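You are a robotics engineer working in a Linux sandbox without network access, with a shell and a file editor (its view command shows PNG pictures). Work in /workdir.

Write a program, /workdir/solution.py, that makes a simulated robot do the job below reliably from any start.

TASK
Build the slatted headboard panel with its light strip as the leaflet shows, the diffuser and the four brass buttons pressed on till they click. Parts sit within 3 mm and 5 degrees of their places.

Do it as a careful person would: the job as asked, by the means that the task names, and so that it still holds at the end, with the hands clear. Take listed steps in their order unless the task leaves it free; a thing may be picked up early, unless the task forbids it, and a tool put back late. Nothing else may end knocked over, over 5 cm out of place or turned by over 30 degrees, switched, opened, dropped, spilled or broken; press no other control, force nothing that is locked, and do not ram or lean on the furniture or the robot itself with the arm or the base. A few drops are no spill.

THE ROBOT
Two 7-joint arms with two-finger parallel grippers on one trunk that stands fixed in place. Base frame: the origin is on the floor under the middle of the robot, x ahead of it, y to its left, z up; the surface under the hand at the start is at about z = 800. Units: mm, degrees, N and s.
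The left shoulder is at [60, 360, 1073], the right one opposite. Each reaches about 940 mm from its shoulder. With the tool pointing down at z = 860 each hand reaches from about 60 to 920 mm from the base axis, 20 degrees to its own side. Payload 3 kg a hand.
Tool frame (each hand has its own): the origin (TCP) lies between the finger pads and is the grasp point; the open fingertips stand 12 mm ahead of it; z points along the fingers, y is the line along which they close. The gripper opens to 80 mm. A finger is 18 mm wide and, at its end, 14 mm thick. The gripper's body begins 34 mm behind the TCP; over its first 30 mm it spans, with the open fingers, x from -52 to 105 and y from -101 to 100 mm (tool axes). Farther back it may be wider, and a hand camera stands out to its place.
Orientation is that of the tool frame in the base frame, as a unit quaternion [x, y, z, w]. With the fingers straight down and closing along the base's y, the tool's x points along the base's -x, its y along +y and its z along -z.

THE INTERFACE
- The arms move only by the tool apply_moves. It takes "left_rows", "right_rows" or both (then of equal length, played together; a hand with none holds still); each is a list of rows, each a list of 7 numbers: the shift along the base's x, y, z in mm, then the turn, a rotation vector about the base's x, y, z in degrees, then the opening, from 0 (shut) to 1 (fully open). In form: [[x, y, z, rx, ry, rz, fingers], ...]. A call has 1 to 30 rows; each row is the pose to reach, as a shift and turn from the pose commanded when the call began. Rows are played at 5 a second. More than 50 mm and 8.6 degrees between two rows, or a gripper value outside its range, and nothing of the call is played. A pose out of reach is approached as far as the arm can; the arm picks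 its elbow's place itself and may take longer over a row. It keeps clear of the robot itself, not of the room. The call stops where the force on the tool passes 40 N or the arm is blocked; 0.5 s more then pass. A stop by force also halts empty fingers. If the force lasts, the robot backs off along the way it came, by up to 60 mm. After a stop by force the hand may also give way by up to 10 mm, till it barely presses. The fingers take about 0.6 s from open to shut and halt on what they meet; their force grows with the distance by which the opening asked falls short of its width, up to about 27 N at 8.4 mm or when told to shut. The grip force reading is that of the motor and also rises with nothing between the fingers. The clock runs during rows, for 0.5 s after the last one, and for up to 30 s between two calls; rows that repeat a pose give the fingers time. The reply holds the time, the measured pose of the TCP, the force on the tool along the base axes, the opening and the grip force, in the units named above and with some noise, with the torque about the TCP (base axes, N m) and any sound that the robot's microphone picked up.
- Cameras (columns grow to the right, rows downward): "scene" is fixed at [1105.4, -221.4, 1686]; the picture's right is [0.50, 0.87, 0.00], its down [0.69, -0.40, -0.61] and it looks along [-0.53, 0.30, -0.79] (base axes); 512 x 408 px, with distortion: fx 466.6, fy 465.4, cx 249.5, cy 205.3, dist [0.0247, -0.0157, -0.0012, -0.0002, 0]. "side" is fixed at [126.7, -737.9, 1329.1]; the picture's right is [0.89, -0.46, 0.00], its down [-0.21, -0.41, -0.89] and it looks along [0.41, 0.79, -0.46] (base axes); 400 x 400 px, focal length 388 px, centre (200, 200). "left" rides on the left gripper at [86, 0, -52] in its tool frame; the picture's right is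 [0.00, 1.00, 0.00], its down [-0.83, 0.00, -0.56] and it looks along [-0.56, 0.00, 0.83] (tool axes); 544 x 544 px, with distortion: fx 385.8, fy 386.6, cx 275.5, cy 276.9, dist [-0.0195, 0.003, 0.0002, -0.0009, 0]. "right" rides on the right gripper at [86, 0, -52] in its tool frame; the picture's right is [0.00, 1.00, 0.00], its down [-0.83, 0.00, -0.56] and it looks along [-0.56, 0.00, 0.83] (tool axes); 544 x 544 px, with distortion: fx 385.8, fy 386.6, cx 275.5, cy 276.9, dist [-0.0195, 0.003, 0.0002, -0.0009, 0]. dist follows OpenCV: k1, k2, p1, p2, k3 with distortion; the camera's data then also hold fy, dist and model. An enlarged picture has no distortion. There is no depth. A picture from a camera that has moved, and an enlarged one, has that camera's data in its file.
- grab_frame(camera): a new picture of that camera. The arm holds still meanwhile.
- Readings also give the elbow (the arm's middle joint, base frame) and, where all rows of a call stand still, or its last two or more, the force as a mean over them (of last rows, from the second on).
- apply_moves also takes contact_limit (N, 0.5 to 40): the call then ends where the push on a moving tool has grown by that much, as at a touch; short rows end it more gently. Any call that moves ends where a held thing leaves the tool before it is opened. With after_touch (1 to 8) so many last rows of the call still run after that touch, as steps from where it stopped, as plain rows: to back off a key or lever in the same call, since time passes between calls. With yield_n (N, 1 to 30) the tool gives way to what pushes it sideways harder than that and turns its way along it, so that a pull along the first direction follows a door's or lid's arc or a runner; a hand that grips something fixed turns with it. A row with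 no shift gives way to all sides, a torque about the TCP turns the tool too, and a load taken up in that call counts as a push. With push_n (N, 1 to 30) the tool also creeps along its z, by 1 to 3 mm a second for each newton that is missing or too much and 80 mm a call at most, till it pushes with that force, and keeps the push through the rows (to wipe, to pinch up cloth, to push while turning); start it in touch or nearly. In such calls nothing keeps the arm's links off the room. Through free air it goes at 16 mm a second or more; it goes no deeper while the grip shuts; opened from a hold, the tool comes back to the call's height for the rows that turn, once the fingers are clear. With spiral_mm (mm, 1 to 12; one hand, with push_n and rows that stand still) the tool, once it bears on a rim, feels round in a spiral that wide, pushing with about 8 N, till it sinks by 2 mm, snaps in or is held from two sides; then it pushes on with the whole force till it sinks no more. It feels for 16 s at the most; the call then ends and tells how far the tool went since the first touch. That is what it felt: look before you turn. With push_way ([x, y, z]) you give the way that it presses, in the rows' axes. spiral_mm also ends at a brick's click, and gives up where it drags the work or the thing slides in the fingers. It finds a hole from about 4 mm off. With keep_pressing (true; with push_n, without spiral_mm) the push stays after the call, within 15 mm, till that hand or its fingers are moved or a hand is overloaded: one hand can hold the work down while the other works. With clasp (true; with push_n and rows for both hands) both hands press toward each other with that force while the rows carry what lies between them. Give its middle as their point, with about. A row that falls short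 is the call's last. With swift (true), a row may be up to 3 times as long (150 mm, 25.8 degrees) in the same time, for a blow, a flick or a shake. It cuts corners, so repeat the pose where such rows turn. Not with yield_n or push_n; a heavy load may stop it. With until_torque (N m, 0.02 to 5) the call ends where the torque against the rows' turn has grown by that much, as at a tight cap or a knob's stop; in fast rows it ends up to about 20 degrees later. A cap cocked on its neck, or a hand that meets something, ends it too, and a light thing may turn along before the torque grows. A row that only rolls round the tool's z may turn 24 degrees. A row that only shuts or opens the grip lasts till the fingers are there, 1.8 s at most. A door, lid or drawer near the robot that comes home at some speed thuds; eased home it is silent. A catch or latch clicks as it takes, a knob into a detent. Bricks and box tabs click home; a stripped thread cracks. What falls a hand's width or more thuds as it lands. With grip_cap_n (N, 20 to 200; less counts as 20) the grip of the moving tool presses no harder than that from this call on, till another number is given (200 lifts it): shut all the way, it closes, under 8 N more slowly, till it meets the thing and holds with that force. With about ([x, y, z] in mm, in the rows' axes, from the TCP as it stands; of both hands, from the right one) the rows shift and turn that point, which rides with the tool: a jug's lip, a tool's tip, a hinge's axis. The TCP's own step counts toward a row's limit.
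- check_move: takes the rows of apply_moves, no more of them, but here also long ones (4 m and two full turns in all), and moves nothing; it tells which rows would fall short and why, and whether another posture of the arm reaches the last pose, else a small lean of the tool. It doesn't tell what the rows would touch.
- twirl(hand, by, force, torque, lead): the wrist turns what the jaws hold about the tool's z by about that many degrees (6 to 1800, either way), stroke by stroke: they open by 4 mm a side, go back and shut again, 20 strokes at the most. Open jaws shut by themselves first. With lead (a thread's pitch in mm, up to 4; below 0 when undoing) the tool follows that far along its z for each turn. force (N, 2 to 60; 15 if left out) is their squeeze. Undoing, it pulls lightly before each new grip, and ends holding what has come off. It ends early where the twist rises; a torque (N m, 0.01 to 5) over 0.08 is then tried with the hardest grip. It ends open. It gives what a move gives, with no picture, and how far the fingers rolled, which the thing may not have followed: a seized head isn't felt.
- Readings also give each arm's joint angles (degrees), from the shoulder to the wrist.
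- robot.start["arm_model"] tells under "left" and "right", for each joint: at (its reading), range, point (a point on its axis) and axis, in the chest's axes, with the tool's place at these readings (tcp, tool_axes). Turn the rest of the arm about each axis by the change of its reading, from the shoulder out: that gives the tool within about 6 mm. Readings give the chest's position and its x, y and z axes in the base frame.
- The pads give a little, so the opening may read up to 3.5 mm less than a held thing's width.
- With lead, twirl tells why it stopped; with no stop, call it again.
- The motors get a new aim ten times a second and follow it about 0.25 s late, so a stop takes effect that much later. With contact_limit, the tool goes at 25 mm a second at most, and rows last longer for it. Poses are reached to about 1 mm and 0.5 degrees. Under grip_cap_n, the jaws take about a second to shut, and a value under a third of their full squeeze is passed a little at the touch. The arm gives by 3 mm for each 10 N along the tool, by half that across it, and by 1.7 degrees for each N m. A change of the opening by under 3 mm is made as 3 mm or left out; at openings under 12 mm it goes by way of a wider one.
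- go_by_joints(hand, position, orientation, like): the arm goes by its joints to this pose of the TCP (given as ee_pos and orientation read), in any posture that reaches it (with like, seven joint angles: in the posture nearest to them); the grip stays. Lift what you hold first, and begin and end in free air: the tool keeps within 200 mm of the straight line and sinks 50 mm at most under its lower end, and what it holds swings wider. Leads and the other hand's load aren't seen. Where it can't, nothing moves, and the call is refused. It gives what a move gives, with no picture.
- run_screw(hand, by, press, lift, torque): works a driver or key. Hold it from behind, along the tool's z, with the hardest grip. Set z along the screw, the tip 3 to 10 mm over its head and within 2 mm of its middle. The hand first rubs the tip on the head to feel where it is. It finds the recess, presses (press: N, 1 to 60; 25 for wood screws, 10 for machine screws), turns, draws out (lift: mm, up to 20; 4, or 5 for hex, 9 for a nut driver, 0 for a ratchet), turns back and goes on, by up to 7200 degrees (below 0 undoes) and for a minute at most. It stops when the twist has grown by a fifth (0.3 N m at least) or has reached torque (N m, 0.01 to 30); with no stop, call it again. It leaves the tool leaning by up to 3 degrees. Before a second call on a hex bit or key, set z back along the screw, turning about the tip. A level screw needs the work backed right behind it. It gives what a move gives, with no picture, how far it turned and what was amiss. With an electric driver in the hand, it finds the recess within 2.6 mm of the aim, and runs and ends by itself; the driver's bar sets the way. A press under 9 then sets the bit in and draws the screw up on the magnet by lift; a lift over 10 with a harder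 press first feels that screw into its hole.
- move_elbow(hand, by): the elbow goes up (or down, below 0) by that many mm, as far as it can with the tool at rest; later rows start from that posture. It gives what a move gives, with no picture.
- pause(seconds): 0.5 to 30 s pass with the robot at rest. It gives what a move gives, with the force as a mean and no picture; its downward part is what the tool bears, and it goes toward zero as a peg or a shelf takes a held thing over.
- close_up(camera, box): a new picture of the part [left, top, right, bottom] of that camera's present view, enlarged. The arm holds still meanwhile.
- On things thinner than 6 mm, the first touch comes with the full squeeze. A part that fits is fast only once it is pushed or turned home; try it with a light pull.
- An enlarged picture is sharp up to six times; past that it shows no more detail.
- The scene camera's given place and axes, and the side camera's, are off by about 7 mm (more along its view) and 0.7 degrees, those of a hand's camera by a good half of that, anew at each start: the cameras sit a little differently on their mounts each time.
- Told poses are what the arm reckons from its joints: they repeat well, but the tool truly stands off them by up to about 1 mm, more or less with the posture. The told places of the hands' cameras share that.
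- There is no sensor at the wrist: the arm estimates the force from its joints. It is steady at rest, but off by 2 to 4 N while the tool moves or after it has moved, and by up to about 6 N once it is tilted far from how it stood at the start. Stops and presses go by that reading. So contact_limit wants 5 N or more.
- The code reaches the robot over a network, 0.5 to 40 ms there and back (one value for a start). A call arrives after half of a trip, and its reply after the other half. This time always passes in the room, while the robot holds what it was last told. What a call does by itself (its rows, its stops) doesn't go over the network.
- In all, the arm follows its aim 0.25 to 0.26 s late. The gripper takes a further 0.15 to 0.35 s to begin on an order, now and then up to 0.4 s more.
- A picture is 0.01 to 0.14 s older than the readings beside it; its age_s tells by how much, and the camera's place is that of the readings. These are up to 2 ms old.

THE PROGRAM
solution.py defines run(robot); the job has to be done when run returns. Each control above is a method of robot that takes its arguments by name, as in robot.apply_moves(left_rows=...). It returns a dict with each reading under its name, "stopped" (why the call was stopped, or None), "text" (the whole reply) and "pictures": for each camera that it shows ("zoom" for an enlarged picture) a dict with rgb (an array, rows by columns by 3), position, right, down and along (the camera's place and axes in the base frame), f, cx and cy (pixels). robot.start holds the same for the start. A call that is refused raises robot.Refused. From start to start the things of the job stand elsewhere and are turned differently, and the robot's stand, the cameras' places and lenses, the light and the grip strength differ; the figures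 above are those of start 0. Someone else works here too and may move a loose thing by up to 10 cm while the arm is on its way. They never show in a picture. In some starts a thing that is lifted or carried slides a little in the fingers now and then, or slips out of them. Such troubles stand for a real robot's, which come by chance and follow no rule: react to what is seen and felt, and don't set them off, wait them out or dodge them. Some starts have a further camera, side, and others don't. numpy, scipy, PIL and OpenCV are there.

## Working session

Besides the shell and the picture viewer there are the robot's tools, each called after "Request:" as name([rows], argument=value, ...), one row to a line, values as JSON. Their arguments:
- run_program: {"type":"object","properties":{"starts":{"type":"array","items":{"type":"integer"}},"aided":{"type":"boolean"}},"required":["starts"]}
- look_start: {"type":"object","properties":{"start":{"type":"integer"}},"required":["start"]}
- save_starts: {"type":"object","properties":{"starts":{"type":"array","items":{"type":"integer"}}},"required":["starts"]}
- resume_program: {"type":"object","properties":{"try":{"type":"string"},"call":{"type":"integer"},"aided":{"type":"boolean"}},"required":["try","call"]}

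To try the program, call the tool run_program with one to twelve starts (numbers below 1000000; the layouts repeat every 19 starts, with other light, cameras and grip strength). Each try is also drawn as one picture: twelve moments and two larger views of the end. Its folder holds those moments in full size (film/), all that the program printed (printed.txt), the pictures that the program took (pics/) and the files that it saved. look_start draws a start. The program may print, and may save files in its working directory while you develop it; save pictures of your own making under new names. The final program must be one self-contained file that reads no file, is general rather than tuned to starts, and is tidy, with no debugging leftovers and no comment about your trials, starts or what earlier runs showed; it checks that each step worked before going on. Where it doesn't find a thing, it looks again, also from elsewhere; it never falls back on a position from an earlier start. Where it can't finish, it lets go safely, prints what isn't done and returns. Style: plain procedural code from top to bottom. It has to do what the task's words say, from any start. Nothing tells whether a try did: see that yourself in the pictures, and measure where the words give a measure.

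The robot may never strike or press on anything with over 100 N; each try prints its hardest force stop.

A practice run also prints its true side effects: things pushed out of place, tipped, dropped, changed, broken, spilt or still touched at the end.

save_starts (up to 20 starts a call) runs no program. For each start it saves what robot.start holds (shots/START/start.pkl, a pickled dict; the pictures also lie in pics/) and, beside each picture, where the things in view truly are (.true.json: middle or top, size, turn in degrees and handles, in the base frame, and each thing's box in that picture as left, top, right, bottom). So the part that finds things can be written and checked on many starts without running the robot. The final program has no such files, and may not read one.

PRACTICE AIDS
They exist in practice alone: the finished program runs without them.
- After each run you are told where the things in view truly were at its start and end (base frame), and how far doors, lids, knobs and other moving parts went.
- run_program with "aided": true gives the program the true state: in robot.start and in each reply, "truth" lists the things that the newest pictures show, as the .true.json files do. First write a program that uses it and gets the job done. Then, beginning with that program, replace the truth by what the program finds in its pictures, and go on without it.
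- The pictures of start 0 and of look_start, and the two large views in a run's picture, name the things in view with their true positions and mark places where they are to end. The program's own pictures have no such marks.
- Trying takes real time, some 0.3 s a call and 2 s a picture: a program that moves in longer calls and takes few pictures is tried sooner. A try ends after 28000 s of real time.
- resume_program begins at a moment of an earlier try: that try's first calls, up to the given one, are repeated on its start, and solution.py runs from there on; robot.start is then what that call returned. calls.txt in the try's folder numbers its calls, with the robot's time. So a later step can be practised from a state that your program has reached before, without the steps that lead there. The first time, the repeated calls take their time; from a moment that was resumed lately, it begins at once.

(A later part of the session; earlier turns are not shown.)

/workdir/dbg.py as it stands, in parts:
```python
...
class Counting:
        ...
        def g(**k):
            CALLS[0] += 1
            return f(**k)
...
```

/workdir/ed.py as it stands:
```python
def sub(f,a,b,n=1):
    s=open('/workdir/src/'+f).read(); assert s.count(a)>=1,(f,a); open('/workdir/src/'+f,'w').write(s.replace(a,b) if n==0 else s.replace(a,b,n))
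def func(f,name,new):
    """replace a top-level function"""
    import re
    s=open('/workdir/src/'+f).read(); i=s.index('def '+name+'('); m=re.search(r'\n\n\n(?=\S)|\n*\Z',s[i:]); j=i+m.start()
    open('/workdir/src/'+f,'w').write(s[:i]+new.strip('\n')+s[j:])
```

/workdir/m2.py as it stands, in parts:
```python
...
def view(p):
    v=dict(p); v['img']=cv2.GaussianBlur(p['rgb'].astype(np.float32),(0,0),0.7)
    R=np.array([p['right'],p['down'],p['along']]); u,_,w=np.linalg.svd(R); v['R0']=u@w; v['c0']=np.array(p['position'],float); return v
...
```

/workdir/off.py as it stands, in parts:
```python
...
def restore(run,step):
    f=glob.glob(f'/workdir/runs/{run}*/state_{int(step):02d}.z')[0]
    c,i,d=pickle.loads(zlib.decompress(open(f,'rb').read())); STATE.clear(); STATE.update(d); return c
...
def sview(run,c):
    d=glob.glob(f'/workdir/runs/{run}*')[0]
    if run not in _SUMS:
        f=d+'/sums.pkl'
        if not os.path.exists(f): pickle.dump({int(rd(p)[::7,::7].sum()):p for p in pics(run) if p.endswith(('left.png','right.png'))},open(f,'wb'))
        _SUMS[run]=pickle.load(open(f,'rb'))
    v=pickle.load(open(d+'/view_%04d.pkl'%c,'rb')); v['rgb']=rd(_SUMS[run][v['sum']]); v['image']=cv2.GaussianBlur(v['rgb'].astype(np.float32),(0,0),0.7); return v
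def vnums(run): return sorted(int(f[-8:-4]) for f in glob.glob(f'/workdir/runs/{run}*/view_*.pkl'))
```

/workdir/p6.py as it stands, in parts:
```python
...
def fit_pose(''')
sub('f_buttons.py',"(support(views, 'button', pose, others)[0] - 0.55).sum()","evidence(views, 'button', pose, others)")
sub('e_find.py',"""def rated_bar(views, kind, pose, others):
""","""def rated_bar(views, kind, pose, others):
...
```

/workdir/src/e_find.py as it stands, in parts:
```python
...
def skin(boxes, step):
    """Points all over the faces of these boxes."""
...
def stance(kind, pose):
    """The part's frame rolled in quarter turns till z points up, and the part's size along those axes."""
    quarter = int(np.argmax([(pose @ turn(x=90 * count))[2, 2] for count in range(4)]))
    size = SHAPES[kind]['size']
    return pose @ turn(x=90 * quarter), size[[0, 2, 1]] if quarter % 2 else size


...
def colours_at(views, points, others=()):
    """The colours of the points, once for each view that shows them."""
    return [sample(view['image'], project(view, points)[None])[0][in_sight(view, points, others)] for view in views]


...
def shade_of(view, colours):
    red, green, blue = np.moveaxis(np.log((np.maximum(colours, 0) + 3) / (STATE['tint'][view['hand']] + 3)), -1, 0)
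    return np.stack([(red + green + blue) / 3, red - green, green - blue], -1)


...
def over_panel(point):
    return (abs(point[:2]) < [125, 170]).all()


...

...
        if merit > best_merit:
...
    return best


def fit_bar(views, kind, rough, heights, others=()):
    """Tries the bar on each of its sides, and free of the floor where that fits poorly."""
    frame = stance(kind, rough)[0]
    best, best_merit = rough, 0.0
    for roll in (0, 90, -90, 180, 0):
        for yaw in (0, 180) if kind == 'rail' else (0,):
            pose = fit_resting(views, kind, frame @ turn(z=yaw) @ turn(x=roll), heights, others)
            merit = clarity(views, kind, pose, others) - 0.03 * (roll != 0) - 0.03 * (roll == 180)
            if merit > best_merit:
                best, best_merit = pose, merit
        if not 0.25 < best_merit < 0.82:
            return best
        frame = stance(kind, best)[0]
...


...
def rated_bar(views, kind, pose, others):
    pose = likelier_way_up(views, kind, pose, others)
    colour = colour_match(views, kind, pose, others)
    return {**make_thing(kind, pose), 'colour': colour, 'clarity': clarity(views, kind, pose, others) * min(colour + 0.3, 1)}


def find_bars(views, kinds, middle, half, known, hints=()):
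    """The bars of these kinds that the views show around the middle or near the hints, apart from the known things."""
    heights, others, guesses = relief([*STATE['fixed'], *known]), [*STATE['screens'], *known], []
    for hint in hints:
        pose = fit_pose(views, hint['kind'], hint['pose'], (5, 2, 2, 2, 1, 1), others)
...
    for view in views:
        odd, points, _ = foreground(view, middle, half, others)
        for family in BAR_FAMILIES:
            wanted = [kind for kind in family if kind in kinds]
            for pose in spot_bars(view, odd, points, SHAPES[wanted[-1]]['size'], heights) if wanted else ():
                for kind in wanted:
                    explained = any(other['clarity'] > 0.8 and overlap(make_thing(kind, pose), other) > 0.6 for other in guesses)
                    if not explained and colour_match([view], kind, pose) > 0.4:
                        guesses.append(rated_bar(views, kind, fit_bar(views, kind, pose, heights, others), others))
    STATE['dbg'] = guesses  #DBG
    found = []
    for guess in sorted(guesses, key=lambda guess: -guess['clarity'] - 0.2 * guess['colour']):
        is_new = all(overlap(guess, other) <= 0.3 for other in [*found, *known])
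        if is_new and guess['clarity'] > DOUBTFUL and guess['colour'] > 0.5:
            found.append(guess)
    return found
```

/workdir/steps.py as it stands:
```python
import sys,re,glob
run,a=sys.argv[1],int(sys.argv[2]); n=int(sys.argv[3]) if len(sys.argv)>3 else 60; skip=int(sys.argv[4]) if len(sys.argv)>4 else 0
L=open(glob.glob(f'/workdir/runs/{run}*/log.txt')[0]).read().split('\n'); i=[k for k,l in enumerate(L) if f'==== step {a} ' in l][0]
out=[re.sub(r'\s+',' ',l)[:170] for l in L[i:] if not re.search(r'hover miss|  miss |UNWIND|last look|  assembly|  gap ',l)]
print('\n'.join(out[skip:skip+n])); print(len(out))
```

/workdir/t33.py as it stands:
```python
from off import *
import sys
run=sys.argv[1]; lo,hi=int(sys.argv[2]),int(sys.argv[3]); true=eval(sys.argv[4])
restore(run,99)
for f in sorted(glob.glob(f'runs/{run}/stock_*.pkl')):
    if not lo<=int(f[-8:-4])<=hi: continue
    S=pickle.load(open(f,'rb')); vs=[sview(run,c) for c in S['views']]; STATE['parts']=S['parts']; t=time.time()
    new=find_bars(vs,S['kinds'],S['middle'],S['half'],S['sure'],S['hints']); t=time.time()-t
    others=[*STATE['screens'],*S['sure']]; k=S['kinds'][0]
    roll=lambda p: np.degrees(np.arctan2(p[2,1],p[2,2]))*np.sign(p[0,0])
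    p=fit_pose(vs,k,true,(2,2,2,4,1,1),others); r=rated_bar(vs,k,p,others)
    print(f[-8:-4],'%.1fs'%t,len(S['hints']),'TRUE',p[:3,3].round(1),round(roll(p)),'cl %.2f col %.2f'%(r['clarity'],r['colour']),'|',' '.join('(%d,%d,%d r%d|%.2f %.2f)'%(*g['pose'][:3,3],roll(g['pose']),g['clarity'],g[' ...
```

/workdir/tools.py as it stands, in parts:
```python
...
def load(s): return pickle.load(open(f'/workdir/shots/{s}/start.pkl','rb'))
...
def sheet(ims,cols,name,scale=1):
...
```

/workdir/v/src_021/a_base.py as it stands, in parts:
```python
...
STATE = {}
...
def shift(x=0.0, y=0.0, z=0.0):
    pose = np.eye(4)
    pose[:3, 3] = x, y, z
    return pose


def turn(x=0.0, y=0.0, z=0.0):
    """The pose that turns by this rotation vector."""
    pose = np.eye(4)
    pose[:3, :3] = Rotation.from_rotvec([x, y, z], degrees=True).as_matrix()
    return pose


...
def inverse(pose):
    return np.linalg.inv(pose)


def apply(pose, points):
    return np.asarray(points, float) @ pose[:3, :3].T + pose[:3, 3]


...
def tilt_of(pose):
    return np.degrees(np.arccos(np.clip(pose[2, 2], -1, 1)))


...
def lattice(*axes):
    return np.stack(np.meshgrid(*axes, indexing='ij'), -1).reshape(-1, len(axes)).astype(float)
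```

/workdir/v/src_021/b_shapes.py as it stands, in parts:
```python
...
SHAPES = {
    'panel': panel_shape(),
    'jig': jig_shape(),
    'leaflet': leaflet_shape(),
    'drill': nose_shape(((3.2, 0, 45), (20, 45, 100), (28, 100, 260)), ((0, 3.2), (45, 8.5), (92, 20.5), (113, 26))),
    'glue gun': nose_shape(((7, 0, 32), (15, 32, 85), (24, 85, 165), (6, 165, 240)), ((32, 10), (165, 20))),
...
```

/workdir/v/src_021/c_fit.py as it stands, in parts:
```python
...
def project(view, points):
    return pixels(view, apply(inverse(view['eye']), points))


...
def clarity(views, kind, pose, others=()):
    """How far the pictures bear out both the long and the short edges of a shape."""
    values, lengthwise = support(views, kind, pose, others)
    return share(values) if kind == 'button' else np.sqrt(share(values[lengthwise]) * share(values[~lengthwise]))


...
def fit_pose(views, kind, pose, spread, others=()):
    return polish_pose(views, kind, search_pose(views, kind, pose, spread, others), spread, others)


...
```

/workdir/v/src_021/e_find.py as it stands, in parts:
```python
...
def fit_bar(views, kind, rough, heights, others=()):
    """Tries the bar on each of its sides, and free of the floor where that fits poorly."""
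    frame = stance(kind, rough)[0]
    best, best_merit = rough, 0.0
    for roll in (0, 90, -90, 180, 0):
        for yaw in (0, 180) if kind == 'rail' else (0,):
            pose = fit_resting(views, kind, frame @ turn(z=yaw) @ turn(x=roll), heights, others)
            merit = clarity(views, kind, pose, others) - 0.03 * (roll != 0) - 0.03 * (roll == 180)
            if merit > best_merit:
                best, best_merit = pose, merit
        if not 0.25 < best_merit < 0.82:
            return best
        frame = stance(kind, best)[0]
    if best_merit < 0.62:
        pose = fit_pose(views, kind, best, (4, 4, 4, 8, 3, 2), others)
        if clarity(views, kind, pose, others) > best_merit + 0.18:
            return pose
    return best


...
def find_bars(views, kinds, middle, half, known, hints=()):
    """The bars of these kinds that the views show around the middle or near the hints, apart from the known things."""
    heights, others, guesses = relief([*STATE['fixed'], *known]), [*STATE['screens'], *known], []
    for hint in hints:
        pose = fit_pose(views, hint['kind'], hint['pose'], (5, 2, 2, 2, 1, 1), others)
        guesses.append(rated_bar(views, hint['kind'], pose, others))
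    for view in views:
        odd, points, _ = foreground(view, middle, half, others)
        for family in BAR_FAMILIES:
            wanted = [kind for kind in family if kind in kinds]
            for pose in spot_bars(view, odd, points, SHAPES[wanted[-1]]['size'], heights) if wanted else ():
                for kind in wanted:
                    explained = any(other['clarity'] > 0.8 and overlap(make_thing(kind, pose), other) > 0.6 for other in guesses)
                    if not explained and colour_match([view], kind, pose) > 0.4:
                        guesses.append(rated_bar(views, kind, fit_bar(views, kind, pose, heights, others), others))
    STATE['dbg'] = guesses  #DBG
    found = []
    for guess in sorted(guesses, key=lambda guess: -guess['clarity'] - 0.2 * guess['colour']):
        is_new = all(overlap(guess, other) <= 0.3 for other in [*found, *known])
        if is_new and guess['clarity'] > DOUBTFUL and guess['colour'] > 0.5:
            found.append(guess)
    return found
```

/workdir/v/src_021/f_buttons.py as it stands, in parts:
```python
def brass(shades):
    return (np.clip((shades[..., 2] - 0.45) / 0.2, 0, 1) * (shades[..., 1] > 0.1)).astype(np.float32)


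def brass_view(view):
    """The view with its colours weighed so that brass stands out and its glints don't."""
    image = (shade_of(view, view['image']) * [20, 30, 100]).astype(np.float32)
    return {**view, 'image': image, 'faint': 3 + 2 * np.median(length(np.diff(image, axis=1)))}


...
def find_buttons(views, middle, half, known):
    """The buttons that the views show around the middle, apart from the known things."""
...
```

```bash
cd /workdir; export OMP_NUM_THREADS=1; python - <<'E'
from ed import *
sub('e_find.py','''def fit_bar(views''','''def fit_leaning(views, kind, pose, others):
    """Fits a bar free of the floor. Keeps the given pose unless the new one is much clearer."""
    best, best_merit = pose, clarity(views, kind, pose, others) + 0.13
    for roll in (0, -28, 28) if best_merit < 0.83 else ():
        trial = fit_pose(views, kind, pose @ turn(x=roll), (4, 3.5, 3.5, 8, 2, 1.5), others)
        merit = clarity(views, kind, trial, others)
        if merit > best_merit:
            best, best_merit = trial, merit
    return best


def fit_bar(views''')
sub('e_find.py','''    if best_merit < 0.62:
        pose = fit_pose(views, kind, best, (4, 4, 4, 8, 3, 2), others)
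        if clarity(views, kind, pose, others) > best_merit + 0.18:
            return pose
    return best
''','''    return fit_leaning(views, kind, best, others)
''')
sub('e_find.py','''        guesses.append(rated_bar(views, hint['kind'], pose, others))''','''        guesses.append(rated_bar(views, hint['kind'], fit_leaning(views, hint['kind'], pose, others), others))''')
E
(python t33.py 021_start129 345 400 "shift(0.6,72,23)@turn(x=-36)" | cut -c1-150 > v/o1.txt &
python t33.py 021_start124 389 440 "shift(10.7,-74,30.4)@turn(z=5.5)@turn(x=-126.7)" | cut -c1-170 > v/o2.txt; wait); cat v/o1.txt v/o2.txt
```

```text
0351 5.5s 0 TRUE [ 0.6 71.6 24. ] -36 cl 0.82 col 0.87 | (0,71,24 r-35|0.82 0.87) (-1,53,42 r29|0.23 0.29)
0355 8.4s 1 TRUE [ 0.6 71.8 23.5] -34 cl 0.76 col 0.88 | (0,71,23 r-34|0.76 0.88) (0,58,34 r-17|0.56 0.71) (0,71,23 r-34|0.76 0.88) (0,59,37 r-13|0.58
0359 10.1s 1 TRUE [ 0.4 71.8 23.8] -37 cl 0.71 col 0.86 | (0,71,23 r-36|0.71 0.86) (0,61,29 r-92|0.31 0.32) (23,67,36 r-20|0.22 0.38) (0,71,23 r-36|0.
0363 8.2s 1 TRUE [ 0.3 71.7 23.9] -37 cl 0.69 col 0.82 | (0,71,23 r-36|0.69 0.82) (0,71,23 r-36|0.69 0.82) (-23,74,33 r-1|0.28 0.58) (-4,59,32 r-9|0.3
0367 5.3s 0 TRUE [ 0.5 71.8 24.1] -36 cl 0.82 col 0.86 | (0,71,24 r-35|0.82 0.86) (9,68,45 r0|0.24 0.35) (-1,56,41 r33|0.25 0.31)
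0371 8.2s 1 TRUE [ 0.6 71.9 23.2] -34 cl 0.76 col 0.89 | (0,72,21 r-33|0.74 0.89) (39,83,42 r31|0.32 0.52) (0,59,34 r-16|0.64 0.75) (-26,66,48 r-4|0.2
0375 7.5s 1 TRUE [ 0.6 71.6 23.4] -37 cl 0.69 col 0.79 | (0,71,23 r-36|0.69 0.79) (0,71,23 r-36|0.69 0.79) (24,72,37 r2|0.23 0.37) (0,85,28 r89|0.42 0
0379 6.3s 0 TRUE [ 0.5 71.7 24. ] -36 cl 0.81 col 0.88 | (0,71,24 r-35|0.81 0.88) (0,60,38 r36|0.20 0.25) (58,90,46 r-8|0.24 0.43) (23,72,43 r100|0.27
0383 6.9s 1 TRUE [ 0.8 71.9 23. ] -34 cl 0.74 col 0.85 | (0,80,24 r-4|0.64 0.84) (0,59,34 r-16|0.61 0.68) (-47,83,46 r16|0.21 0.35) (0,84,29 r89|0.45 
0387 6.0s 1 TRUE [ 0.3 72.  25. ] -35 cl 0.81 col 0.88 | (0,72,24 r-34|0.81 0.88)
0391 7.4s 1 TRUE [ 0.5 71.5 23.8] -37 cl 0.70 col 0.83 | (0,71,23 r-36|0.70 0.83) (0,58,36 r-9|0.28 0.29) (1,68,39 r0|0.25 0.39) (0,87,32 r81|0.34 0.5
0395 6.4s 0 TRUE [ 0.3 71.8 23.9] -36 cl 0.82 col 0.89 | (-21,85,33 r10|0.45 0.74) (92,91,34 r-32|0.26 0.40) (0,56,42 r32|0.25 0.32) (0,71,23 r-35|0.8
0399 6.5s 1 TRUE [ 0.8 72.  24. ] -34 cl 0.74 col 0.89 | (0,80,25 r-5|0.64 0.89) (0,58,30 r-16|0.58 0.67) (0,85,29 r90|0.49 0.52) (0,72,23 r-34|0.75 0
0395 5.1s 0 TRUE [ 11.  -73.2  33.3] -120 cl 0.51 col 0.57 | (10,-84,36 r-22|0.45 0.56) (43,-56,33 r0|0.26 0.42) (11,-83,34 r-97|0.45 0.52) (55,-54,30 r4|0.33 0.49)
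0399 3.6s 0 TRUE [ 10.7 -73.3  32.4] -120 cl 0.61 col 0.60 | (16,-59,27 r77|0.29 0.35) (11,-84,32 r-29|0.55 0.59) (10,-74,29 r130|0.83 0.83)
0403 4.8s 0 TRUE [ 10.7 -74.   33.8] -111 cl 0.46 col 0.64 | (11,-84,35 r-20|0.49 0.59) (16,-52,36 r-15|0.19 0.16)
0407 3.8s 1 TRUE [ 10.6 -72.7  33.6] -121 cl 0.32 col 0.56 | (10,-83,33 r-23|0.36 0.51) (-44,-79,40 r-19|0.14 0.34) (10,-83,36 r-27|0.38 0.51) (11,-82,35 r-22|0.36 0.51) 
0411 4.2s 0 TRUE [ 11.1 -72.7  35.6] -119 cl 0.40 col 0.63 | (10,-84,33 r-14|0.46 0.57) (47,-56,33 r0|0.28 0.44) (10,-84,33 r-14|0.46 0.57) (47,-56,33 r0|0.28 0.44)
0415 2.4s 0 TRUE [ 10.6 -73.4  32.3] -122 cl 0.62 col 0.60 | (11,-83,34 r-32|0.58 0.60) (10,-73,31 r59|0.61 0.60)
0419 4.1s 0 TRUE [ 12.2 -79.8  34. ] -129 cl 0.42 col 0.81 | (10,-73,30 r129|0.75 0.83) (12,-85,31 r-11|0.48 0.57) (18,-56,33 r0|0.29 0.34)
0423 5.3s 1 TRUE [ 11.5 -73.5  30.1] -118 cl 0.35 col 0.58 | (10,-73,30 r127|0.78 0.70) (-19,-64,42 r-90|0.21 0.35) (11,-83,33 r-26|0.42 0.54) (19,-56,34 r0|0.24 0.38) (1
0427 5.4s 1 TRUE [ 11.3 -73.6  30.3] -118 cl 0.34 col 0.55 | (10,-73,30 r127|0.76 0.69) (11,-83,33 r-26|0.41 0.53) (39,-56,34 r0|0.27 0.43) (-30,-62,38 r32|0.20 0.43) (19
0431 4.6s 1 TRUE [ 11.7 -78.3  33. ] -128 cl 0.33 col 0.61 | (10,-73,30 r126|0.75 0.69) (-34,-68,38 r23|0.17 0.41) (10,-83,33 r-26|0.39 0.53) (10,-83,33 r-26|0.39 0.53) (
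0435 4.6s 1 TRUE [ 11.2 -73.5  30.1] -118 cl 0.34 col 0.57 | (10,-73,30 r126|0.76 0.69) (10,-82,34 r-25|0.40 0.53) (48,-56,33 r0|0.27 0.46) (10,-83,33 r-25|0.41 0.54)
0439 4.3s 1 TRUE [ 11.4 -73.7  30.4] -117 cl 0.33 col 0.56 | (10,-73,30 r126|0.77 0.70) (-7,-63,45 r0|0.24 0.36) (11,-82,35 r-26|0.39 0.52) (11,-82,35 r-26|0.39 0.52) (43
```

```bash
cd /workdir; export OMP_NUM_THREADS=1; python - <<'E'
from ed import *
sub('e_find.py','''    best, best_merit = pose, clarity(views, kind, pose, others) + 0.13
''','''    best, best_merit = pose, clarity(views, kind, pose, others) + 0.13
    pivot = shift(*0.4 * stance(kind, pose)[1][2] * pose[2, :3])
''')
sub('e_find.py',"pose @ turn(x=roll), (4, 3.5, 3.5, 8, 2, 1.5)","pose @ pivot @ turn(x=roll) @ inverse(pivot), (4, 3.5, 3.5, 8, 2, 1.5)")
E
(python t33.py 021_start129 345 400 "shift(0.6,72,23)@turn(x=-36)" | cut -c1-150 > v/o1.txt &
python t33.py 021_start124 389 425 "shift(10.7,-74,30.4)@turn(z=5.5)@turn(x=126.7)" | cut -c1-170 > v/o2.txt; wait); cat v/o1.txt v/o2.txt
```

```text
0351 4.6s 0 TRUE [ 0.6 71.6 24. ] -36 cl 0.82 col 0.87 | (0,71,24 r-35|0.82 0.87) (-1,53,42 r29|0.23 0.29)
0355 6.9s 1 TRUE [ 0.6 71.8 23.5] -34 cl 0.76 col 0.88 | (0,71,23 r-34|0.76 0.88) (0,58,34 r-17|0.56 0.71) (0,71,23 r-34|0.76 0.88) (0,59,37 r-13|0.58
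0359 9.9s 1 TRUE [ 0.4 71.8 23.8] -37 cl 0.71 col 0.86 | (0,71,23 r-36|0.71 0.86) (0,61,29 r-92|0.31 0.32) (23,67,36 r-20|0.22 0.38) (0,71,23 r-36|0.7
0363 10.2s 1 TRUE [ 0.3 71.7 23.9] -37 cl 0.69 col 0.82 | (0,71,23 r-36|0.69 0.82) (0,71,23 r-36|0.69 0.82) (-23,74,33 r-1|0.28 0.58) (-4,59,32 r-9|0.
0367 6.3s 0 TRUE [ 0.5 71.8 24.1] -36 cl 0.82 col 0.86 | (0,71,24 r-35|0.82 0.86) (9,68,45 r0|0.24 0.35) (-1,56,41 r33|0.25 0.31)
0371 9.2s 1 TRUE [ 0.6 71.9 23.2] -34 cl 0.76 col 0.89 | (0,72,21 r-33|0.74 0.89) (39,83,42 r31|0.32 0.52) (0,59,34 r-16|0.64 0.75) (-26,66,48 r-4|0.2
0375 7.0s 1 TRUE [ 0.6 71.6 23.4] -37 cl 0.69 col 0.79 | (0,71,23 r-36|0.69 0.79) (0,71,23 r-36|0.69 0.79) (24,72,37 r2|0.23 0.37) (0,85,28 r89|0.42 0
0379 6.5s 0 TRUE [ 0.5 71.7 24. ] -36 cl 0.81 col 0.88 | (0,71,24 r-35|0.81 0.88) (0,60,38 r36|0.20 0.25) (58,90,46 r-8|0.24 0.43) (23,72,43 r100|0.27
0383 6.7s 1 TRUE [ 0.8 71.9 23. ] -34 cl 0.74 col 0.85 | (0,80,24 r-4|0.64 0.84) (0,59,34 r-16|0.61 0.68) (-47,83,46 r16|0.21 0.35) (0,84,29 r89|0.45 
0387 5.3s 1 TRUE [ 0.3 72.  25. ] -35 cl 0.81 col 0.88 | (0,72,24 r-34|0.81 0.88)
0391 6.3s 1 TRUE [ 0.5 71.5 23.8] -37 cl 0.70 col 0.83 | (0,71,23 r-36|0.70 0.83) (0,58,36 r-9|0.28 0.29) (1,68,39 r0|0.25 0.39) (0,87,32 r81|0.34 0.5
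0395 6.0s 0 TRUE [ 0.3 71.8 23.9] -36 cl 0.82 col 0.89 | (-21,85,33 r10|0.45 0.74) (92,91,34 r-32|0.26 0.40) (0,56,42 r32|0.25 0.32) (0,71,23 r-35|0.8
0399 6.2s 1 TRUE [ 0.8 72.  24. ] -34 cl 0.74 col 0.89 | (0,80,25 r-5|0.64 0.89) (0,58,30 r-16|0.58 0.67) (0,85,29 r90|0.49 0.52) (0,72,23 r-34|0.75 0
0395 4.1s 0 TRUE [ 10.9 -74.   30.5] 127 cl 0.79 col 0.75 | (10,-84,36 r-22|0.45 0.56) (43,-56,33 r0|0.26 0.42) (11,-83,34 r-97|0.45 0.52) (55,-54,30 r4|0.33 0.49)
0399 2.8s 0 TRUE [ 10.7 -73.8  30.8] 128 cl 0.84 col 0.84 | (16,-59,27 r77|0.29 0.35) (11,-84,32 r-29|0.55 0.59) (10,-74,29 r130|0.83 0.83)
0403 3.9s 0 TRUE [ 10.8 -74.   29.7] 128 cl 0.75 col 0.80 | (11,-84,35 r-20|0.49 0.59) (16,-52,36 r-15|0.19 0.16)
0407 3.5s 1 TRUE [ 10.9 -73.3  31.5] 128 cl 0.69 col 0.67 | (10,-83,33 r-23|0.36 0.51) (-44,-79,40 r-19|0.14 0.34) (10,-83,36 r-27|0.38 0.51) (11,-82,35 r-22|0.36 0.51) (
0411 3.8s 0 TRUE [ 11.  -73.8  32.4] 126 cl 0.68 col 0.77 | (10,-84,33 r-14|0.46 0.57) (47,-56,33 r0|0.28 0.44) (10,-84,33 r-14|0.46 0.57) (47,-56,33 r0|0.28 0.44)
0415 2.2s 0 TRUE [ 10.5 -74.1  30.1] 128 cl 0.83 col 0.85 | (11,-83,34 r-32|0.58 0.60) (10,-73,31 r59|0.61 0.60)
0419 4.9s 0 TRUE [ 10.7 -73.9  30.8] 128 cl 0.75 col 0.82 | (10,-73,30 r129|0.75 0.83) (12,-85,31 r-11|0.48 0.57) (18,-56,33 r0|0.29 0.34)
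0423 6.5s 1 TRUE [ 10.7 -73.9  27.5] 127 cl 0.63 col 0.70 | (10,-73,30 r127|0.78 0.70) (-19,-64,42 r-90|0.21 0.35) (11,-83,33 r-26|0.42 0.54) (19,-56,34 r0|0.24 0.38) (11
```

```bash
cd /workdir; export OMP_NUM_THREADS=1; python - <<'E'
from ed import *
func('e_find.py','fit_leaning','''
def fit_leaning(views, kind, pose, others):
    """Fits a bar free of the floor, rolled about its upper face. Keeps the given pose unless the new one is much clearer."""
    best, best_merit = pose, clarity(views, kind, pose, others) + 0.13
    pivot = shift(*0.4 * stance(kind, pose)[1][2] * pose[2, :3])
    for roll, flip in product((0, -28, 28), (0, 180)) if 0.43 < best_merit < 0.83 else ():
        start = pose @ pivot @ turn(x=roll) @ inverse(pivot) @ turn(x=flip)
        trial = fit_pose(views, kind, start, (4, 3.5, 3.5, 8, 2, 1.5), others)
        merit = clarity(views, kind, trial, others)
        if merit > best_merit:
            best, best_merit = trial, merit
    return best
''')
E
(python t33.py 021_start129 345 400 "shift(0.6,72,23)@turn(x=-36)" | cut -c1-150 > v/o1.txt &
python t33.py 021_start124 389 425 "shift(10.7,-74,30.4)@turn(z=5.5)@turn(x=126.7)" | cut -c1-170 > v/o2.txt; wait); cat v/o1.txt v/o2.txt
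```

```text
0351 4.5s 0 TRUE [ 0.6 71.6 24. ] -36 cl 0.82 col 0.87 | (0,71,24 r-35|0.82 0.87) (-1,53,42 r29|0.23 0.29)
0355 8.1s 1 TRUE [ 0.6 71.8 23.5] -34 cl 0.76 col 0.88 | (0,71,23 r-34|0.76 0.88) (0,58,34 r-17|0.56 0.71) (0,71,23 r-34|0.76 0.88) (0,59,37 r-13|0.58
0359 10.0s 1 TRUE [ 0.4 71.8 23.8] -37 cl 0.71 col 0.86 | (0,71,23 r-36|0.71 0.86) (0,61,29 r-92|0.31 0.32) (23,67,36 r-20|0.22 0.38) (0,71,23 r-36|0.
0363 9.9s 1 TRUE [ 0.3 71.7 23.9] -37 cl 0.69 col 0.82 | (0,71,23 r-36|0.69 0.82) (0,71,23 r-36|0.69 0.82) (-23,74,33 r-1|0.28 0.58) (-4,59,32 r-9|0.3
0367 6.4s 0 TRUE [ 0.5 71.8 24.1] -36 cl 0.82 col 0.86 | (0,71,24 r-35|0.82 0.86) (9,68,45 r0|0.24 0.35) (-1,56,41 r33|0.25 0.31)
0371 9.7s 1 TRUE [ 0.6 71.9 23.2] -34 cl 0.76 col 0.89 | (0,72,21 r-33|0.74 0.89) (39,83,42 r31|0.32 0.52) (0,59,34 r-16|0.64 0.75) (-26,66,48 r-4|0.2
0375 8.6s 1 TRUE [ 0.6 71.6 23.4] -37 cl 0.69 col 0.79 | (0,71,23 r-36|0.69 0.79) (0,71,23 r-36|0.69 0.79) (24,72,37 r2|0.23 0.37) (0,85,28 r89|0.42 0
0379 7.8s 0 TRUE [ 0.5 71.7 24. ] -36 cl 0.81 col 0.88 | (0,71,24 r-35|0.81 0.88) (0,60,38 r36|0.20 0.25) (58,90,46 r-8|0.24 0.43) (23,72,43 r100|0.27
0383 7.9s 1 TRUE [ 0.8 71.9 23. ] -34 cl 0.74 col 0.85 | (0,80,24 r-4|0.64 0.84) (0,59,34 r-16|0.61 0.68) (-47,83,46 r16|0.21 0.35) (0,84,29 r89|0.45 
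0387 6.5s 1 TRUE [ 0.3 72.  25. ] -35 cl 0.81 col 0.88 | (0,72,24 r-34|0.81 0.88)
0391 8.5s 1 TRUE [ 0.5 71.5 23.8] -37 cl 0.70 col 0.83 | (0,71,23 r-36|0.70 0.83) (0,58,36 r-9|0.28 0.29) (1,68,39 r0|0.25 0.39) (0,87,32 r81|0.34 0.5
0395 7.8s 0 TRUE [ 0.3 71.8 23.9] -36 cl 0.82 col 0.89 | (-21,85,33 r10|0.45 0.74) (92,91,34 r-32|0.26 0.40) (0,56,42 r32|0.25 0.32) (0,71,23 r-35|0.8
0399 8.3s 1 TRUE [ 0.8 72.  24. ] -34 cl 0.74 col 0.89 | (0,80,25 r-5|0.64 0.89) (0,58,30 r-16|0.58 0.67) (0,85,29 r90|0.49 0.52) (0,72,23 r-34|0.75 0
0395 4.3s 0 TRUE [ 10.9 -74.   30.5] 127 cl 0.79 col 0.75 | (10,-84,36 r-22|0.45 0.56) (43,-56,33 r0|0.26 0.42) (11,-73,31 r126|0.73 0.75) (55,-54,30 r4|0.33 0.49)
0399 3.3s 0 TRUE [ 10.7 -73.8  30.8] 128 cl 0.84 col 0.84 | (16,-59,27 r77|0.29 0.35) (11,-84,32 r-29|0.55 0.59) (10,-74,29 r130|0.83 0.83)
0403 4.4s 0 TRUE [ 10.8 -74.   29.7] 128 cl 0.75 col 0.80 | (11,-84,35 r-20|0.49 0.59) (16,-52,36 r-15|0.19 0.16)
0407 3.7s 1 TRUE [ 10.9 -73.3  31.5] 128 cl 0.69 col 0.67 | (10,-83,33 r-23|0.36 0.51) (-44,-79,40 r-19|0.14 0.34) (10,-83,36 r-27|0.38 0.51) (11,-82,35 r-22|0.36 0.51) (
0411 4.2s 0 TRUE [ 11.  -73.8  32.4] 126 cl 0.68 col 0.77 | (10,-84,33 r-14|0.46 0.57) (47,-56,33 r0|0.28 0.44) (10,-84,33 r-14|0.46 0.57) (47,-56,33 r0|0.28 0.44)
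0415 2.7s 0 TRUE [ 10.5 -74.1  30.1] 128 cl 0.83 col 0.85 | (11,-83,34 r-32|0.58 0.60) (10,-73,31 r59|0.61 0.60)
0419 4.7s 0 TRUE [ 10.7 -73.9  30.8] 128 cl 0.75 col 0.82 | (10,-73,30 r129|0.75 0.83) (12,-85,31 r-11|0.48 0.57) (18,-56,33 r0|0.29 0.34)
0423 6.8s 1 TRUE [ 10.7 -73.9  27.5] 127 cl 0.63 col 0.70 | (10,-73,30 r127|0.78 0.70) (-19,-64,42 r-90|0.21 0.35) (11,-83,33 r-26|0.42 0.54) (19,-56,34 r0|0.24 0.38) (11
```

```bash
cd /workdir; for s in 128 132; do st=$(grep "==== step" runs/021_start$s/log.txt | tail -1 | awk '{print $4}'); python steps.py 021_start$s $st 24; done; cat t30.py 2>/dev/null | head -30; ls t3*.py
```

```text
[549] ==== step 16 button cpu 230
[553] inspect button [-117.2 -482.7 -15.6] yaw -0.0 tilt 0.8 clarity 0.87
[555] pick button right cost 5.15 play 16 hold [0. 0. 8.52] pitch 0.79 fix [-1.17 0.64 -0.27] 0.0 support 0.86 49
[562] DROP button [63. 26. 75.] 12 15
[564] LOST button [ 62.37 25.58 100.28] 0.0
[570] scan 1 but(24,-91,8|0.64)
[574] inspect button [ 30.1 -82.5 14.1] yaw -90.1 tilt 44.2 clarity 0.64
[574] MAKE ROOM button None None
[578] inspect button [-62.4 -44.5 25. ] yaw 90.0 tilt 45.2 clarity 0.62
[582] GONE button [-62.4 -44.53 24.98]
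[586] scan 1 but(-65,27,23|0.84)
[590] inspect button [10.9 99.1 24.4] yaw 90.0 tilt 48.8 clarity 0.78
[594] GONE button [10.88 99.09 24.36]
[598] scan 1 but(34,-95,18|0.72)
[602] inspect button [ 71.8 -89.9 27.3] yaw -0.2 tilt 53.0 clarity 0.65
[602] MAKE ROOM button None None
[606] inspect button [ 30.7 -94.7 3.1] yaw -91.3 tilt 95.9 clarity 0.69
[610] inspect button [ 29. -84.6 23.6] yaw -135.2 tilt 42.5 clarity 0.66
[610] MAKE ROOM button None None
[614] inspect button [ 32.1 -89.8 15.3] yaw 135.3 tilt 39.9 clarity 0.66
[614] MAKE ROOM button None None
[618] inspect button [ 28.3 -85.6 22.5] yaw -135.0 tilt 40.1 clarity 0.68
[618] MAKE ROOM button None None
[622] inspect button [ 32.2 -89.4 15.6] yaw 135.3 tilt 38.9 clarity 0.68
49
[749] ==== step 16 button cpu 312
[753] inspect button [-141.7 -467. -17.5] yaw -0.0 tilt 0.8 clarity 0.84
[755] pick button right cost 16.85 play 16 hold [-2.71 0. 10.99] pitch 23.82 fix [-0.79 -0.36 -0.27] 0.0 support 0.91 49
[762] DROP button [71. 56. 76.] 29 33
[764] LOST button [ 71.41 56.49 100.94] 0.0
[770] scan 1 but(22,-97,21|0.83)
[774] inspect button [ 72.8 -89.3 25.3] yaw -179.8 tilt 142.0 clarity 0.63
[778] inspect button [-21.7 -47. 20.2] yaw -0.0 tilt 0.1 clarity 0.60
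[778] MAKE ROOM button None None
[782] inspect button [55.3 15.4 39.5] yaw -134.8 tilt 42.0 clarity 0.65
[786] inspect button [65.2 24.4 23.1] yaw -135.0 tilt 41.4 clarity 0.70
[786] MAKE ROOM button None None
[790] inspect button [ 68.8 101. 22.7] yaw 89.9 tilt 48.6 clarity 0.78
[794] inspect button [61.6 21. 36.1] yaw -0.0 tilt 0.2 clarity 0.64
[796] pick button right cost 29.65 play 16 hold [ 1.75 0. 13.03] pitch 12.1 fix [ 0.88 0.26 -0.04] 0.0 support 0.46 39
[800] inspect button [64.6 23.9 22.4] yaw -134.1 tilt 37.6 clarity 0.66
[800] MAKE ROOM button None None
[804] inspect button [62.8 21.3 22.9] yaw 0.0 tilt 0.1 clarity 0.58
[804] MAKE ROOM button None None
[808] inspect button [64.4 24.8 23. ] yaw -90.0 tilt 43.8 clarity 0.70
[808] MAKE ROOM button None None
[812] inspect button [64.6 23.3 24.5] yaw -134.6 tilt 33.8 clarity 0.63
[812] MAKE ROOM button None None
[816] inspect button [64.6 23.7 23.9] yaw -134.4 tilt 34.4 clarity 0.62
42
from off import *
restore('019_start93',0)
P=lattice(range(-80,81,40),range(-120,121,40),[0])
v=sview('020_start93',147); S=shade_of(v,sample(cv2.blur(v['image'],(7,7)),project(v,P)[None])[0]).reshape(5,7,3)
for k in range(3): print(S[::-1,::-1,k])
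P=lattice(range(-80,81,10),range(-100,101,10),[0])
for run in sorted(os.path.basename(d) for p in ('019','016') for d in glob.glob(f'runs/{p}*')):
    restore(run,0); A=[]
    for n in [n for n in vnums(run) if 6<n<47]:
        v=sview(run,n); v['image']=cv2.blur(v['image'],(3,3))
        if length(v['eye'][:3,3])>700: continue
        A+= [shade_of(v,c) for c in colours_at([v],P,STATE['screens'])]
    A=np.vstack(A); print(run,*np.percentile(A,[3,50,97],axis=0).T)
t3.py
t30.py
t31.py
t32.py
t33.py
t34.py
t35.py
```

```bash
cd /workdir; export OMP_NUM_THREADS=1; cat > t36.py <<'E'
from off import *
rows=[];oak=[]
for run in sorted(os.path.basename(d) for p in ('019','021') for d in glob.glob(f'runs/{p}_*')):
    restore(run,99); R=[];O=[]
    for f in sorted(glob.glob(f'runs/{run}/stock_*.pkl')):
        S=pickle.load(open(f,'rb'))
        good=[p for p in S['found'] if p['kind']=='button' and p['clarity']>0.75 and not over_panel(p['pose'][:3,3])]
        if not good: continue
        vs=[sview(run,c) for c in S['views']]
        for p in good:
            core=p['pose'][:3,3]+lattice(*[(-4,0,4)]*3)
            R+=[shade_of(v,c) for v,c in zip(vs,colours_at(vs,core,STATE['screens']))]
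    if any(p['placed'] and p['kind']=='rail' for p in STATE['parts']):
      for n in vnums(run)[-2:]:
        v=sview(run,n)
        for p in STATE['parts']:
            if p['placed'] and p['kind'] in('oak slat','rail'):
                pts=apply(p['pose'],skin(SHAPES[p['kind']]['boxes'],6))
                O.append(shade_of(v,colours_at([v],pts,[q for q in STATE['parts'] if q['placed']])[0]))
    R=np.vstack(R); d=lambda S:S[:,2]-2*S[:,1]
    O=np.vstack(O) if O else np.zeros((1,3)); O=O[O[:,2]>0.4] if len(O)>1 else O
    print(run[4:],'brass y',np.percentile(R[:,2],[10,50,90]),'r',np.percentile(R[:,1],[10,50,90]),'d',np.percentile(d(R),[5,25,50,90]),'| oak y',np.percentile(O[:,2],[50,95]),'d',np.percentile(d(O),[50,90,99]))
E
python t36.py
```

```text
start76 brass y [0.56 0.91 1.05] r [0.2  0.35 0.39] d [0.09 0.19 0.23 0.3 ] | oak y [0.5  0.74] d [-0.23 -0.17 -0.12]
start79 brass y [0.53 0.88 1.01] r [0.17 0.34 0.38] d [0.11 0.17 0.22 0.28] | oak y [0.48 0.73] d [-0.22 -0.17 -0.11]
start80 brass y [0.55 0.9  1.02] r [0.19 0.34 0.39] d [0.11 0.19 0.23 0.28] | oak y [0.49 0.72] d [-0.22 -0.16 -0.04]
start81 brass y [0.57 0.91 1.01] r [0.19 0.35 0.39] d [0.12 0.17 0.21 0.26] | oak y [0.48 0.73] d [-0.23 -0.16 -0.12]
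start82 brass y [0.43 0.9  1.03] r [0.14 0.34 0.38] d [0.1  0.19 0.23 0.29] | oak y [0.48 0.7 ] d [-0.22 -0.17 -0.12]
start83 brass y [0.78 1.02 1.19] r [0.31 0.38 0.42] d [0.14 0.21 0.26 0.35] | oak y [0.49 0.65] d [-0.24 -0.19 -0.15]
start85 brass y [0.63 0.9  1.  ] r [0.22 0.34 0.38] d [0.14 0.19 0.22 0.27] | oak y [0.47 0.67] d [-0.23 -0.17 -0.13]
start88 brass y [0.57 0.87 0.98] r [0.18 0.33 0.37] d [0.12 0.19 0.22 0.28] | oak y [0.48 0.64] d [-0.24 -0.18 -0.14]
start91 brass y [0.7  0.9  1.02] r [0.24 0.34 0.38] d [0.14 0.19 0.22 0.29] | oak y [0.48 0.69] d [-0.19 -0.14 -0.06]
start92 brass y [0.54 0.89 0.99] r [0.19 0.34 0.37] d [0.11 0.18 0.22 0.28] | oak y [0.47 0.61] d [-0.23 -0.18 -0.14]
start93 brass y [0.74 0.99 1.14] r [0.29 0.37 0.42] d [0.13 0.2  0.24 0.32] | oak y [0.48 0.63] d [-0.22 -0.17 -0.12]
start94 brass y [0.76 0.94 1.06] r [0.26 0.35 0.38] d [0.18 0.22 0.25 0.31] | oak y [0.49 0.65] d [-0.23 -0.17 -0.13]
start120 brass y [0.38 0.77 0.99] r [0.14 0.29 0.36] d [0.08 0.13 0.19 0.27] | oak y [0. 0.] d [0. 0. 0.]
start121 brass y [0.77 1.03 1.19] r [0.31 0.39 0.42] d [0.13 0.2  0.26 0.36] | oak y [0.48 0.68] d [-0.22 -0.16 -0.08]
start122 brass y [0.75 0.99 1.69] r [0.27 0.37 0.52] d [0.13 0.22 0.26 0.63] | oak y [0.49 0.64] d [-0.23 -0.17 -0.12]
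start123 brass y [0.59 0.91 1.03] r [0.19 0.34 0.39] d [0.14 0.2  0.23 0.28] | oak y [0.47 0.73] d [-0.23 -0.18 -0.11]
start124 brass y [0.59 0.93 1.07] r [0.21 0.36 0.4 ] d [0.11 0.17 0.22 0.29] | oak y [0. 0.] d [0. 0. 0.]
start125 brass y [0.44 0.86 0.98] r [0.14 0.32 0.37] d [0.12 0.18 0.22 0.29] | oak y [0.48 0.66] d [-0.25 -0.19 -0.14]
start126 brass y [0.64 0.91 1.06] r [0.21 0.34 0.39] d [0.13 0.2  0.24 0.31] | oak y [0.48 0.69] d [-0.25 -0.18 -0.1 ]
start127 brass y [0.63 0.95 1.46] r [0.28 0.38 0.46] d [0.05 0.14 0.22 0.51] | oak y [0. 0.] d [0. 0. 0.]
start128 brass y [0.75 1.   1.11] r [0.29 0.38 0.41] d [0.12 0.19 0.23 0.3 ] | oak y [0.49 0.65] d [-0.24 -0.18 -0.06]
start129 brass y [0.67 0.95 1.12] r [0.23 0.36 0.41] d [0.08 0.19 0.25 0.32] | oak y [0. 0.] d [0. 0. 0.]
start130 brass y [0.55 0.9  1.01] r [0.2  0.35 0.39] d [0.1  0.18 0.21 0.27] | oak y [0.48 0.64] d [-0.23 -0.18 -0.14]
start132 brass y [0.66 0.89 1.07] r [0.22 0.34 0.4 ] d [0.14 0.2  0.23 0.3 ] | oak y [0.48 0.66] d [-0.25 -0.18  0.19]
```

```bash
cd /workdir; export OMP_NUM_THREADS=1; python - <<'E'
from ed import *
func('f_buttons.py','brass','''
def brass(shades):
    """From 0 to 1. Oak in the shade is as yellow as brass, but much redder."""
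    _, red, yellow = np.moveaxis(shades, -1, 0)
    return (np.clip((yellow - 0.45) / 0.2, 0, 1) * np.clip((yellow - 2 * red + 0.08) / 0.12, 0, 1) * (red > 0.1)).astype(np.float32)
''')
sub('f_buttons.py',"image = (shade_of(view, view['image']) * [20, 30, 100]).astype(np.float32)","image = (shade_of(view, view['image']) @ BRASS_WEIGHTS).astype(np.float32)")
sub('f_buttons.py',"def brass(shades)","BRASS_WEIGHTS = np.array([[20, 0, 0], [0, -200, 0], [0, 100, 70]])\n\n\ndef brass(shades)")
E
head -5 src/f_buttons.py
cat > t37.py <<'E'
import off
from off import *
import sys
W={'old':np.diag([20,30,100]),'a':np.array([[20,0,0],[0,-200,0],[0,100,70]]),'b':np.array([[10,0,0],[0,-300,0],[0,150,50]])}
for run,lo,hi in eval(sys.argv[1]):
    restore(run,99)
    for f in sorted(glob.glob(f'runs/{run}/stock_*.pkl')):
        S=pickle.load(open(f,'rb'))
        if not lo<=int(f[-8:-4])<=hi or 'button' not in S['kinds'] or not S['views']: continue
        vs=[sview(run,c) for c in S['views']]; STATE['parts']=S['parts']; out=[]
        for k,w in W.items():
            off.BRASS_WEIGHTS=w
            new=find_buttons(vs,S['middle'],S['half'],S['sure']+[p for p in S['found'] if p['kind']!='button'])
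            out.append(k+' '+' '.join('(%.0f,%.0f,%.0f t%d|%.2f)'%(*g['pose'][:3,3],tilt_of(g['pose']),g['clarity']) for g in new))
        print(run[-3:],f[-8:-4],' | '.join(out))
E
(python t37.py "[('021_start128',565,615)]" > v/o1.txt & python t37.py "[('021_start132',765,815)]" > v/o2.txt; wait); cat v/o1.txt v/o2.txt
```

```text
BRASS_WEIGHTS = np.array([[20, 0, 0], [0, -200, 0], [0, 100, 70]])


def brass(shades):
    """From 0 to 1. Oak in the shade is as yellow as brass, but much redder."""
128 0570 old (24,-93,8 t35|0.65) | a (23,-91,7 t77|0.71) | b (23,-93,7 t92|0.64)
128 0574 old (34,-89,14 t45|0.62) | a (33,-89,16 t42|0.62) | b (34,-90,17 t40|0.61)
128 0578 old (28,-82,13 t48|0.57) | a (28,-83,17 t48|0.58) | b (29,-83,16 t47|0.58)
128 0582 old  | a  | b 
128 0586 old (28,-84,13 t42|0.67) (-88,-111,61 t46|0.52) | a (89,-112,60 t0|0.54) (28,-84,13 t42|0.64) | b (87,-112,59 t88|0.55) (29,-85,15 t38|0.70)
128 0590 old  | a  | b 
128 0594 old  | a  | b 
128 0598 old (31,-90,23 t90|0.67) (-94,106,56 t0|0.58) (-94,-106,58 t0|0.57) (36,-93,8 t40|0.84) | a (32,-90,20 t94|0.64) (-95,-105,59 t0|0.51) | b (30,-92,21 t0|0.62) (-95,-103,61 t32|0.52)
128 0602 old (28,-86,22 t34|0.61) | a (23,-82,20 t48|0.57) (32,-89,15 t42|0.64) | b (28,-84,20 t40|0.66)
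128 0606 old (31,-95,3 t96|0.69) (22,-81,13 t47|0.56) | a (31,-95,3 t96|0.65) (23,-82,12 t44|0.58) | b (31,-95,3 t98|0.67) (23,-82,13 t42|0.58)
128 0610 old (29,-84,23 t41|0.64) | a (24,-82,19 t41|0.58) | b (23,-82,21 t43|0.63) (32,-89,17 t40|0.61)
128 0614 old (32,-90,15 t39|0.66) | a (32,-90,15 t41|0.61) | b (34,-92,14 t35|0.61) (25,-82,16 t47|0.57)
132 0770 old (64,22,9 t39|0.74) | a (64,22,6 t0|0.62) | b (64,22,6 t0|0.63)
132 0774 old  | a  | b 
132 0778 old  | a  | b 
132 0782 old (55,17,39 t41|0.65) | a (52,14,41 t43|0.59) | b (52,14,42 t44|0.60)
132 0786 old (65,25,22 t43|0.69) | a (65,25,21 t35|0.67) | b (63,22,22 t0|0.62)
132 0790 old (74,17,16 t86|0.60) (63,21,23 t0|0.59) | a (73,17,17 t87|0.60) (65,24,23 t40|0.58) | b (73,16,17 t89|0.58) (64,24,24 t35|0.62)
132 0794 old (62,28,8 t90|0.52) (59,21,38 t34|0.62) | a (62,23,7 t56|0.53) (60,21,38 t37|0.62) | b (62,23,8 t52|0.52) (61,22,36 t77|0.57)
132 0800 old (72,17,14 t0|0.57) (65,24,23 t41|0.62) | a (73,18,14 t36|0.63) (65,24,23 t37|0.62) | b (72,18,14 t34|0.65) (63,22,22 t0|0.59)
132 0804 old (63,21,23 t0|0.58) (72,17,16 t0|0.56) | a (65,24,23 t35|0.60) (72,17,17 t38|0.55) | b (62,25,22 t39|0.69) (71,20,15 t49|0.56)
132 0808 old (72,17,18 t85|0.61) (65,24,24 t34|0.66) | a (72,18,17 t37|0.60) (65,24,24 t34|0.65) | b (73,17,18 t86|0.56) (63,22,23 t0|0.60)
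132 0812 old (61,25,20 t29|0.68) (72,17,18 t37|0.64) | a (61,25,20 t29|0.64) (72,16,16 t0|0.52) | b (62,21,23 t0|0.60) (72,17,16 t37|0.60)
```

```bash
cd /workdir; export OMP_NUM_THREADS=1; cat > t38.py <<'E'
from off import *
import sys
ims=[]
for run,P,cs in eval(sys.argv[1]):
    for c in cs:
        v=sview(run,c); a=project(v,np.array([P],float))[0]; x,y=np.clip(a,68,544-68).astype(int)
        im=cv2.resize(v['rgb'][y-68:y+68,x-68:x+68],None,fx=3,fy=3,interpolation=cv2.INTER_CUBIC); cv2.putText(im,run[-3:]+':'+str(c),(5,20),0,.7,(255,255,0),2); ims.append(im)
sheet(ims,4,'v/a.png')
E
python t38.py "[('021_start128',(30,-88,20),(568,570,572,574,604,606,608,610)),('021_start132',(62,21,28),(768,770,780,782,784,786,792,794))]"
```

```text
(no output)
```

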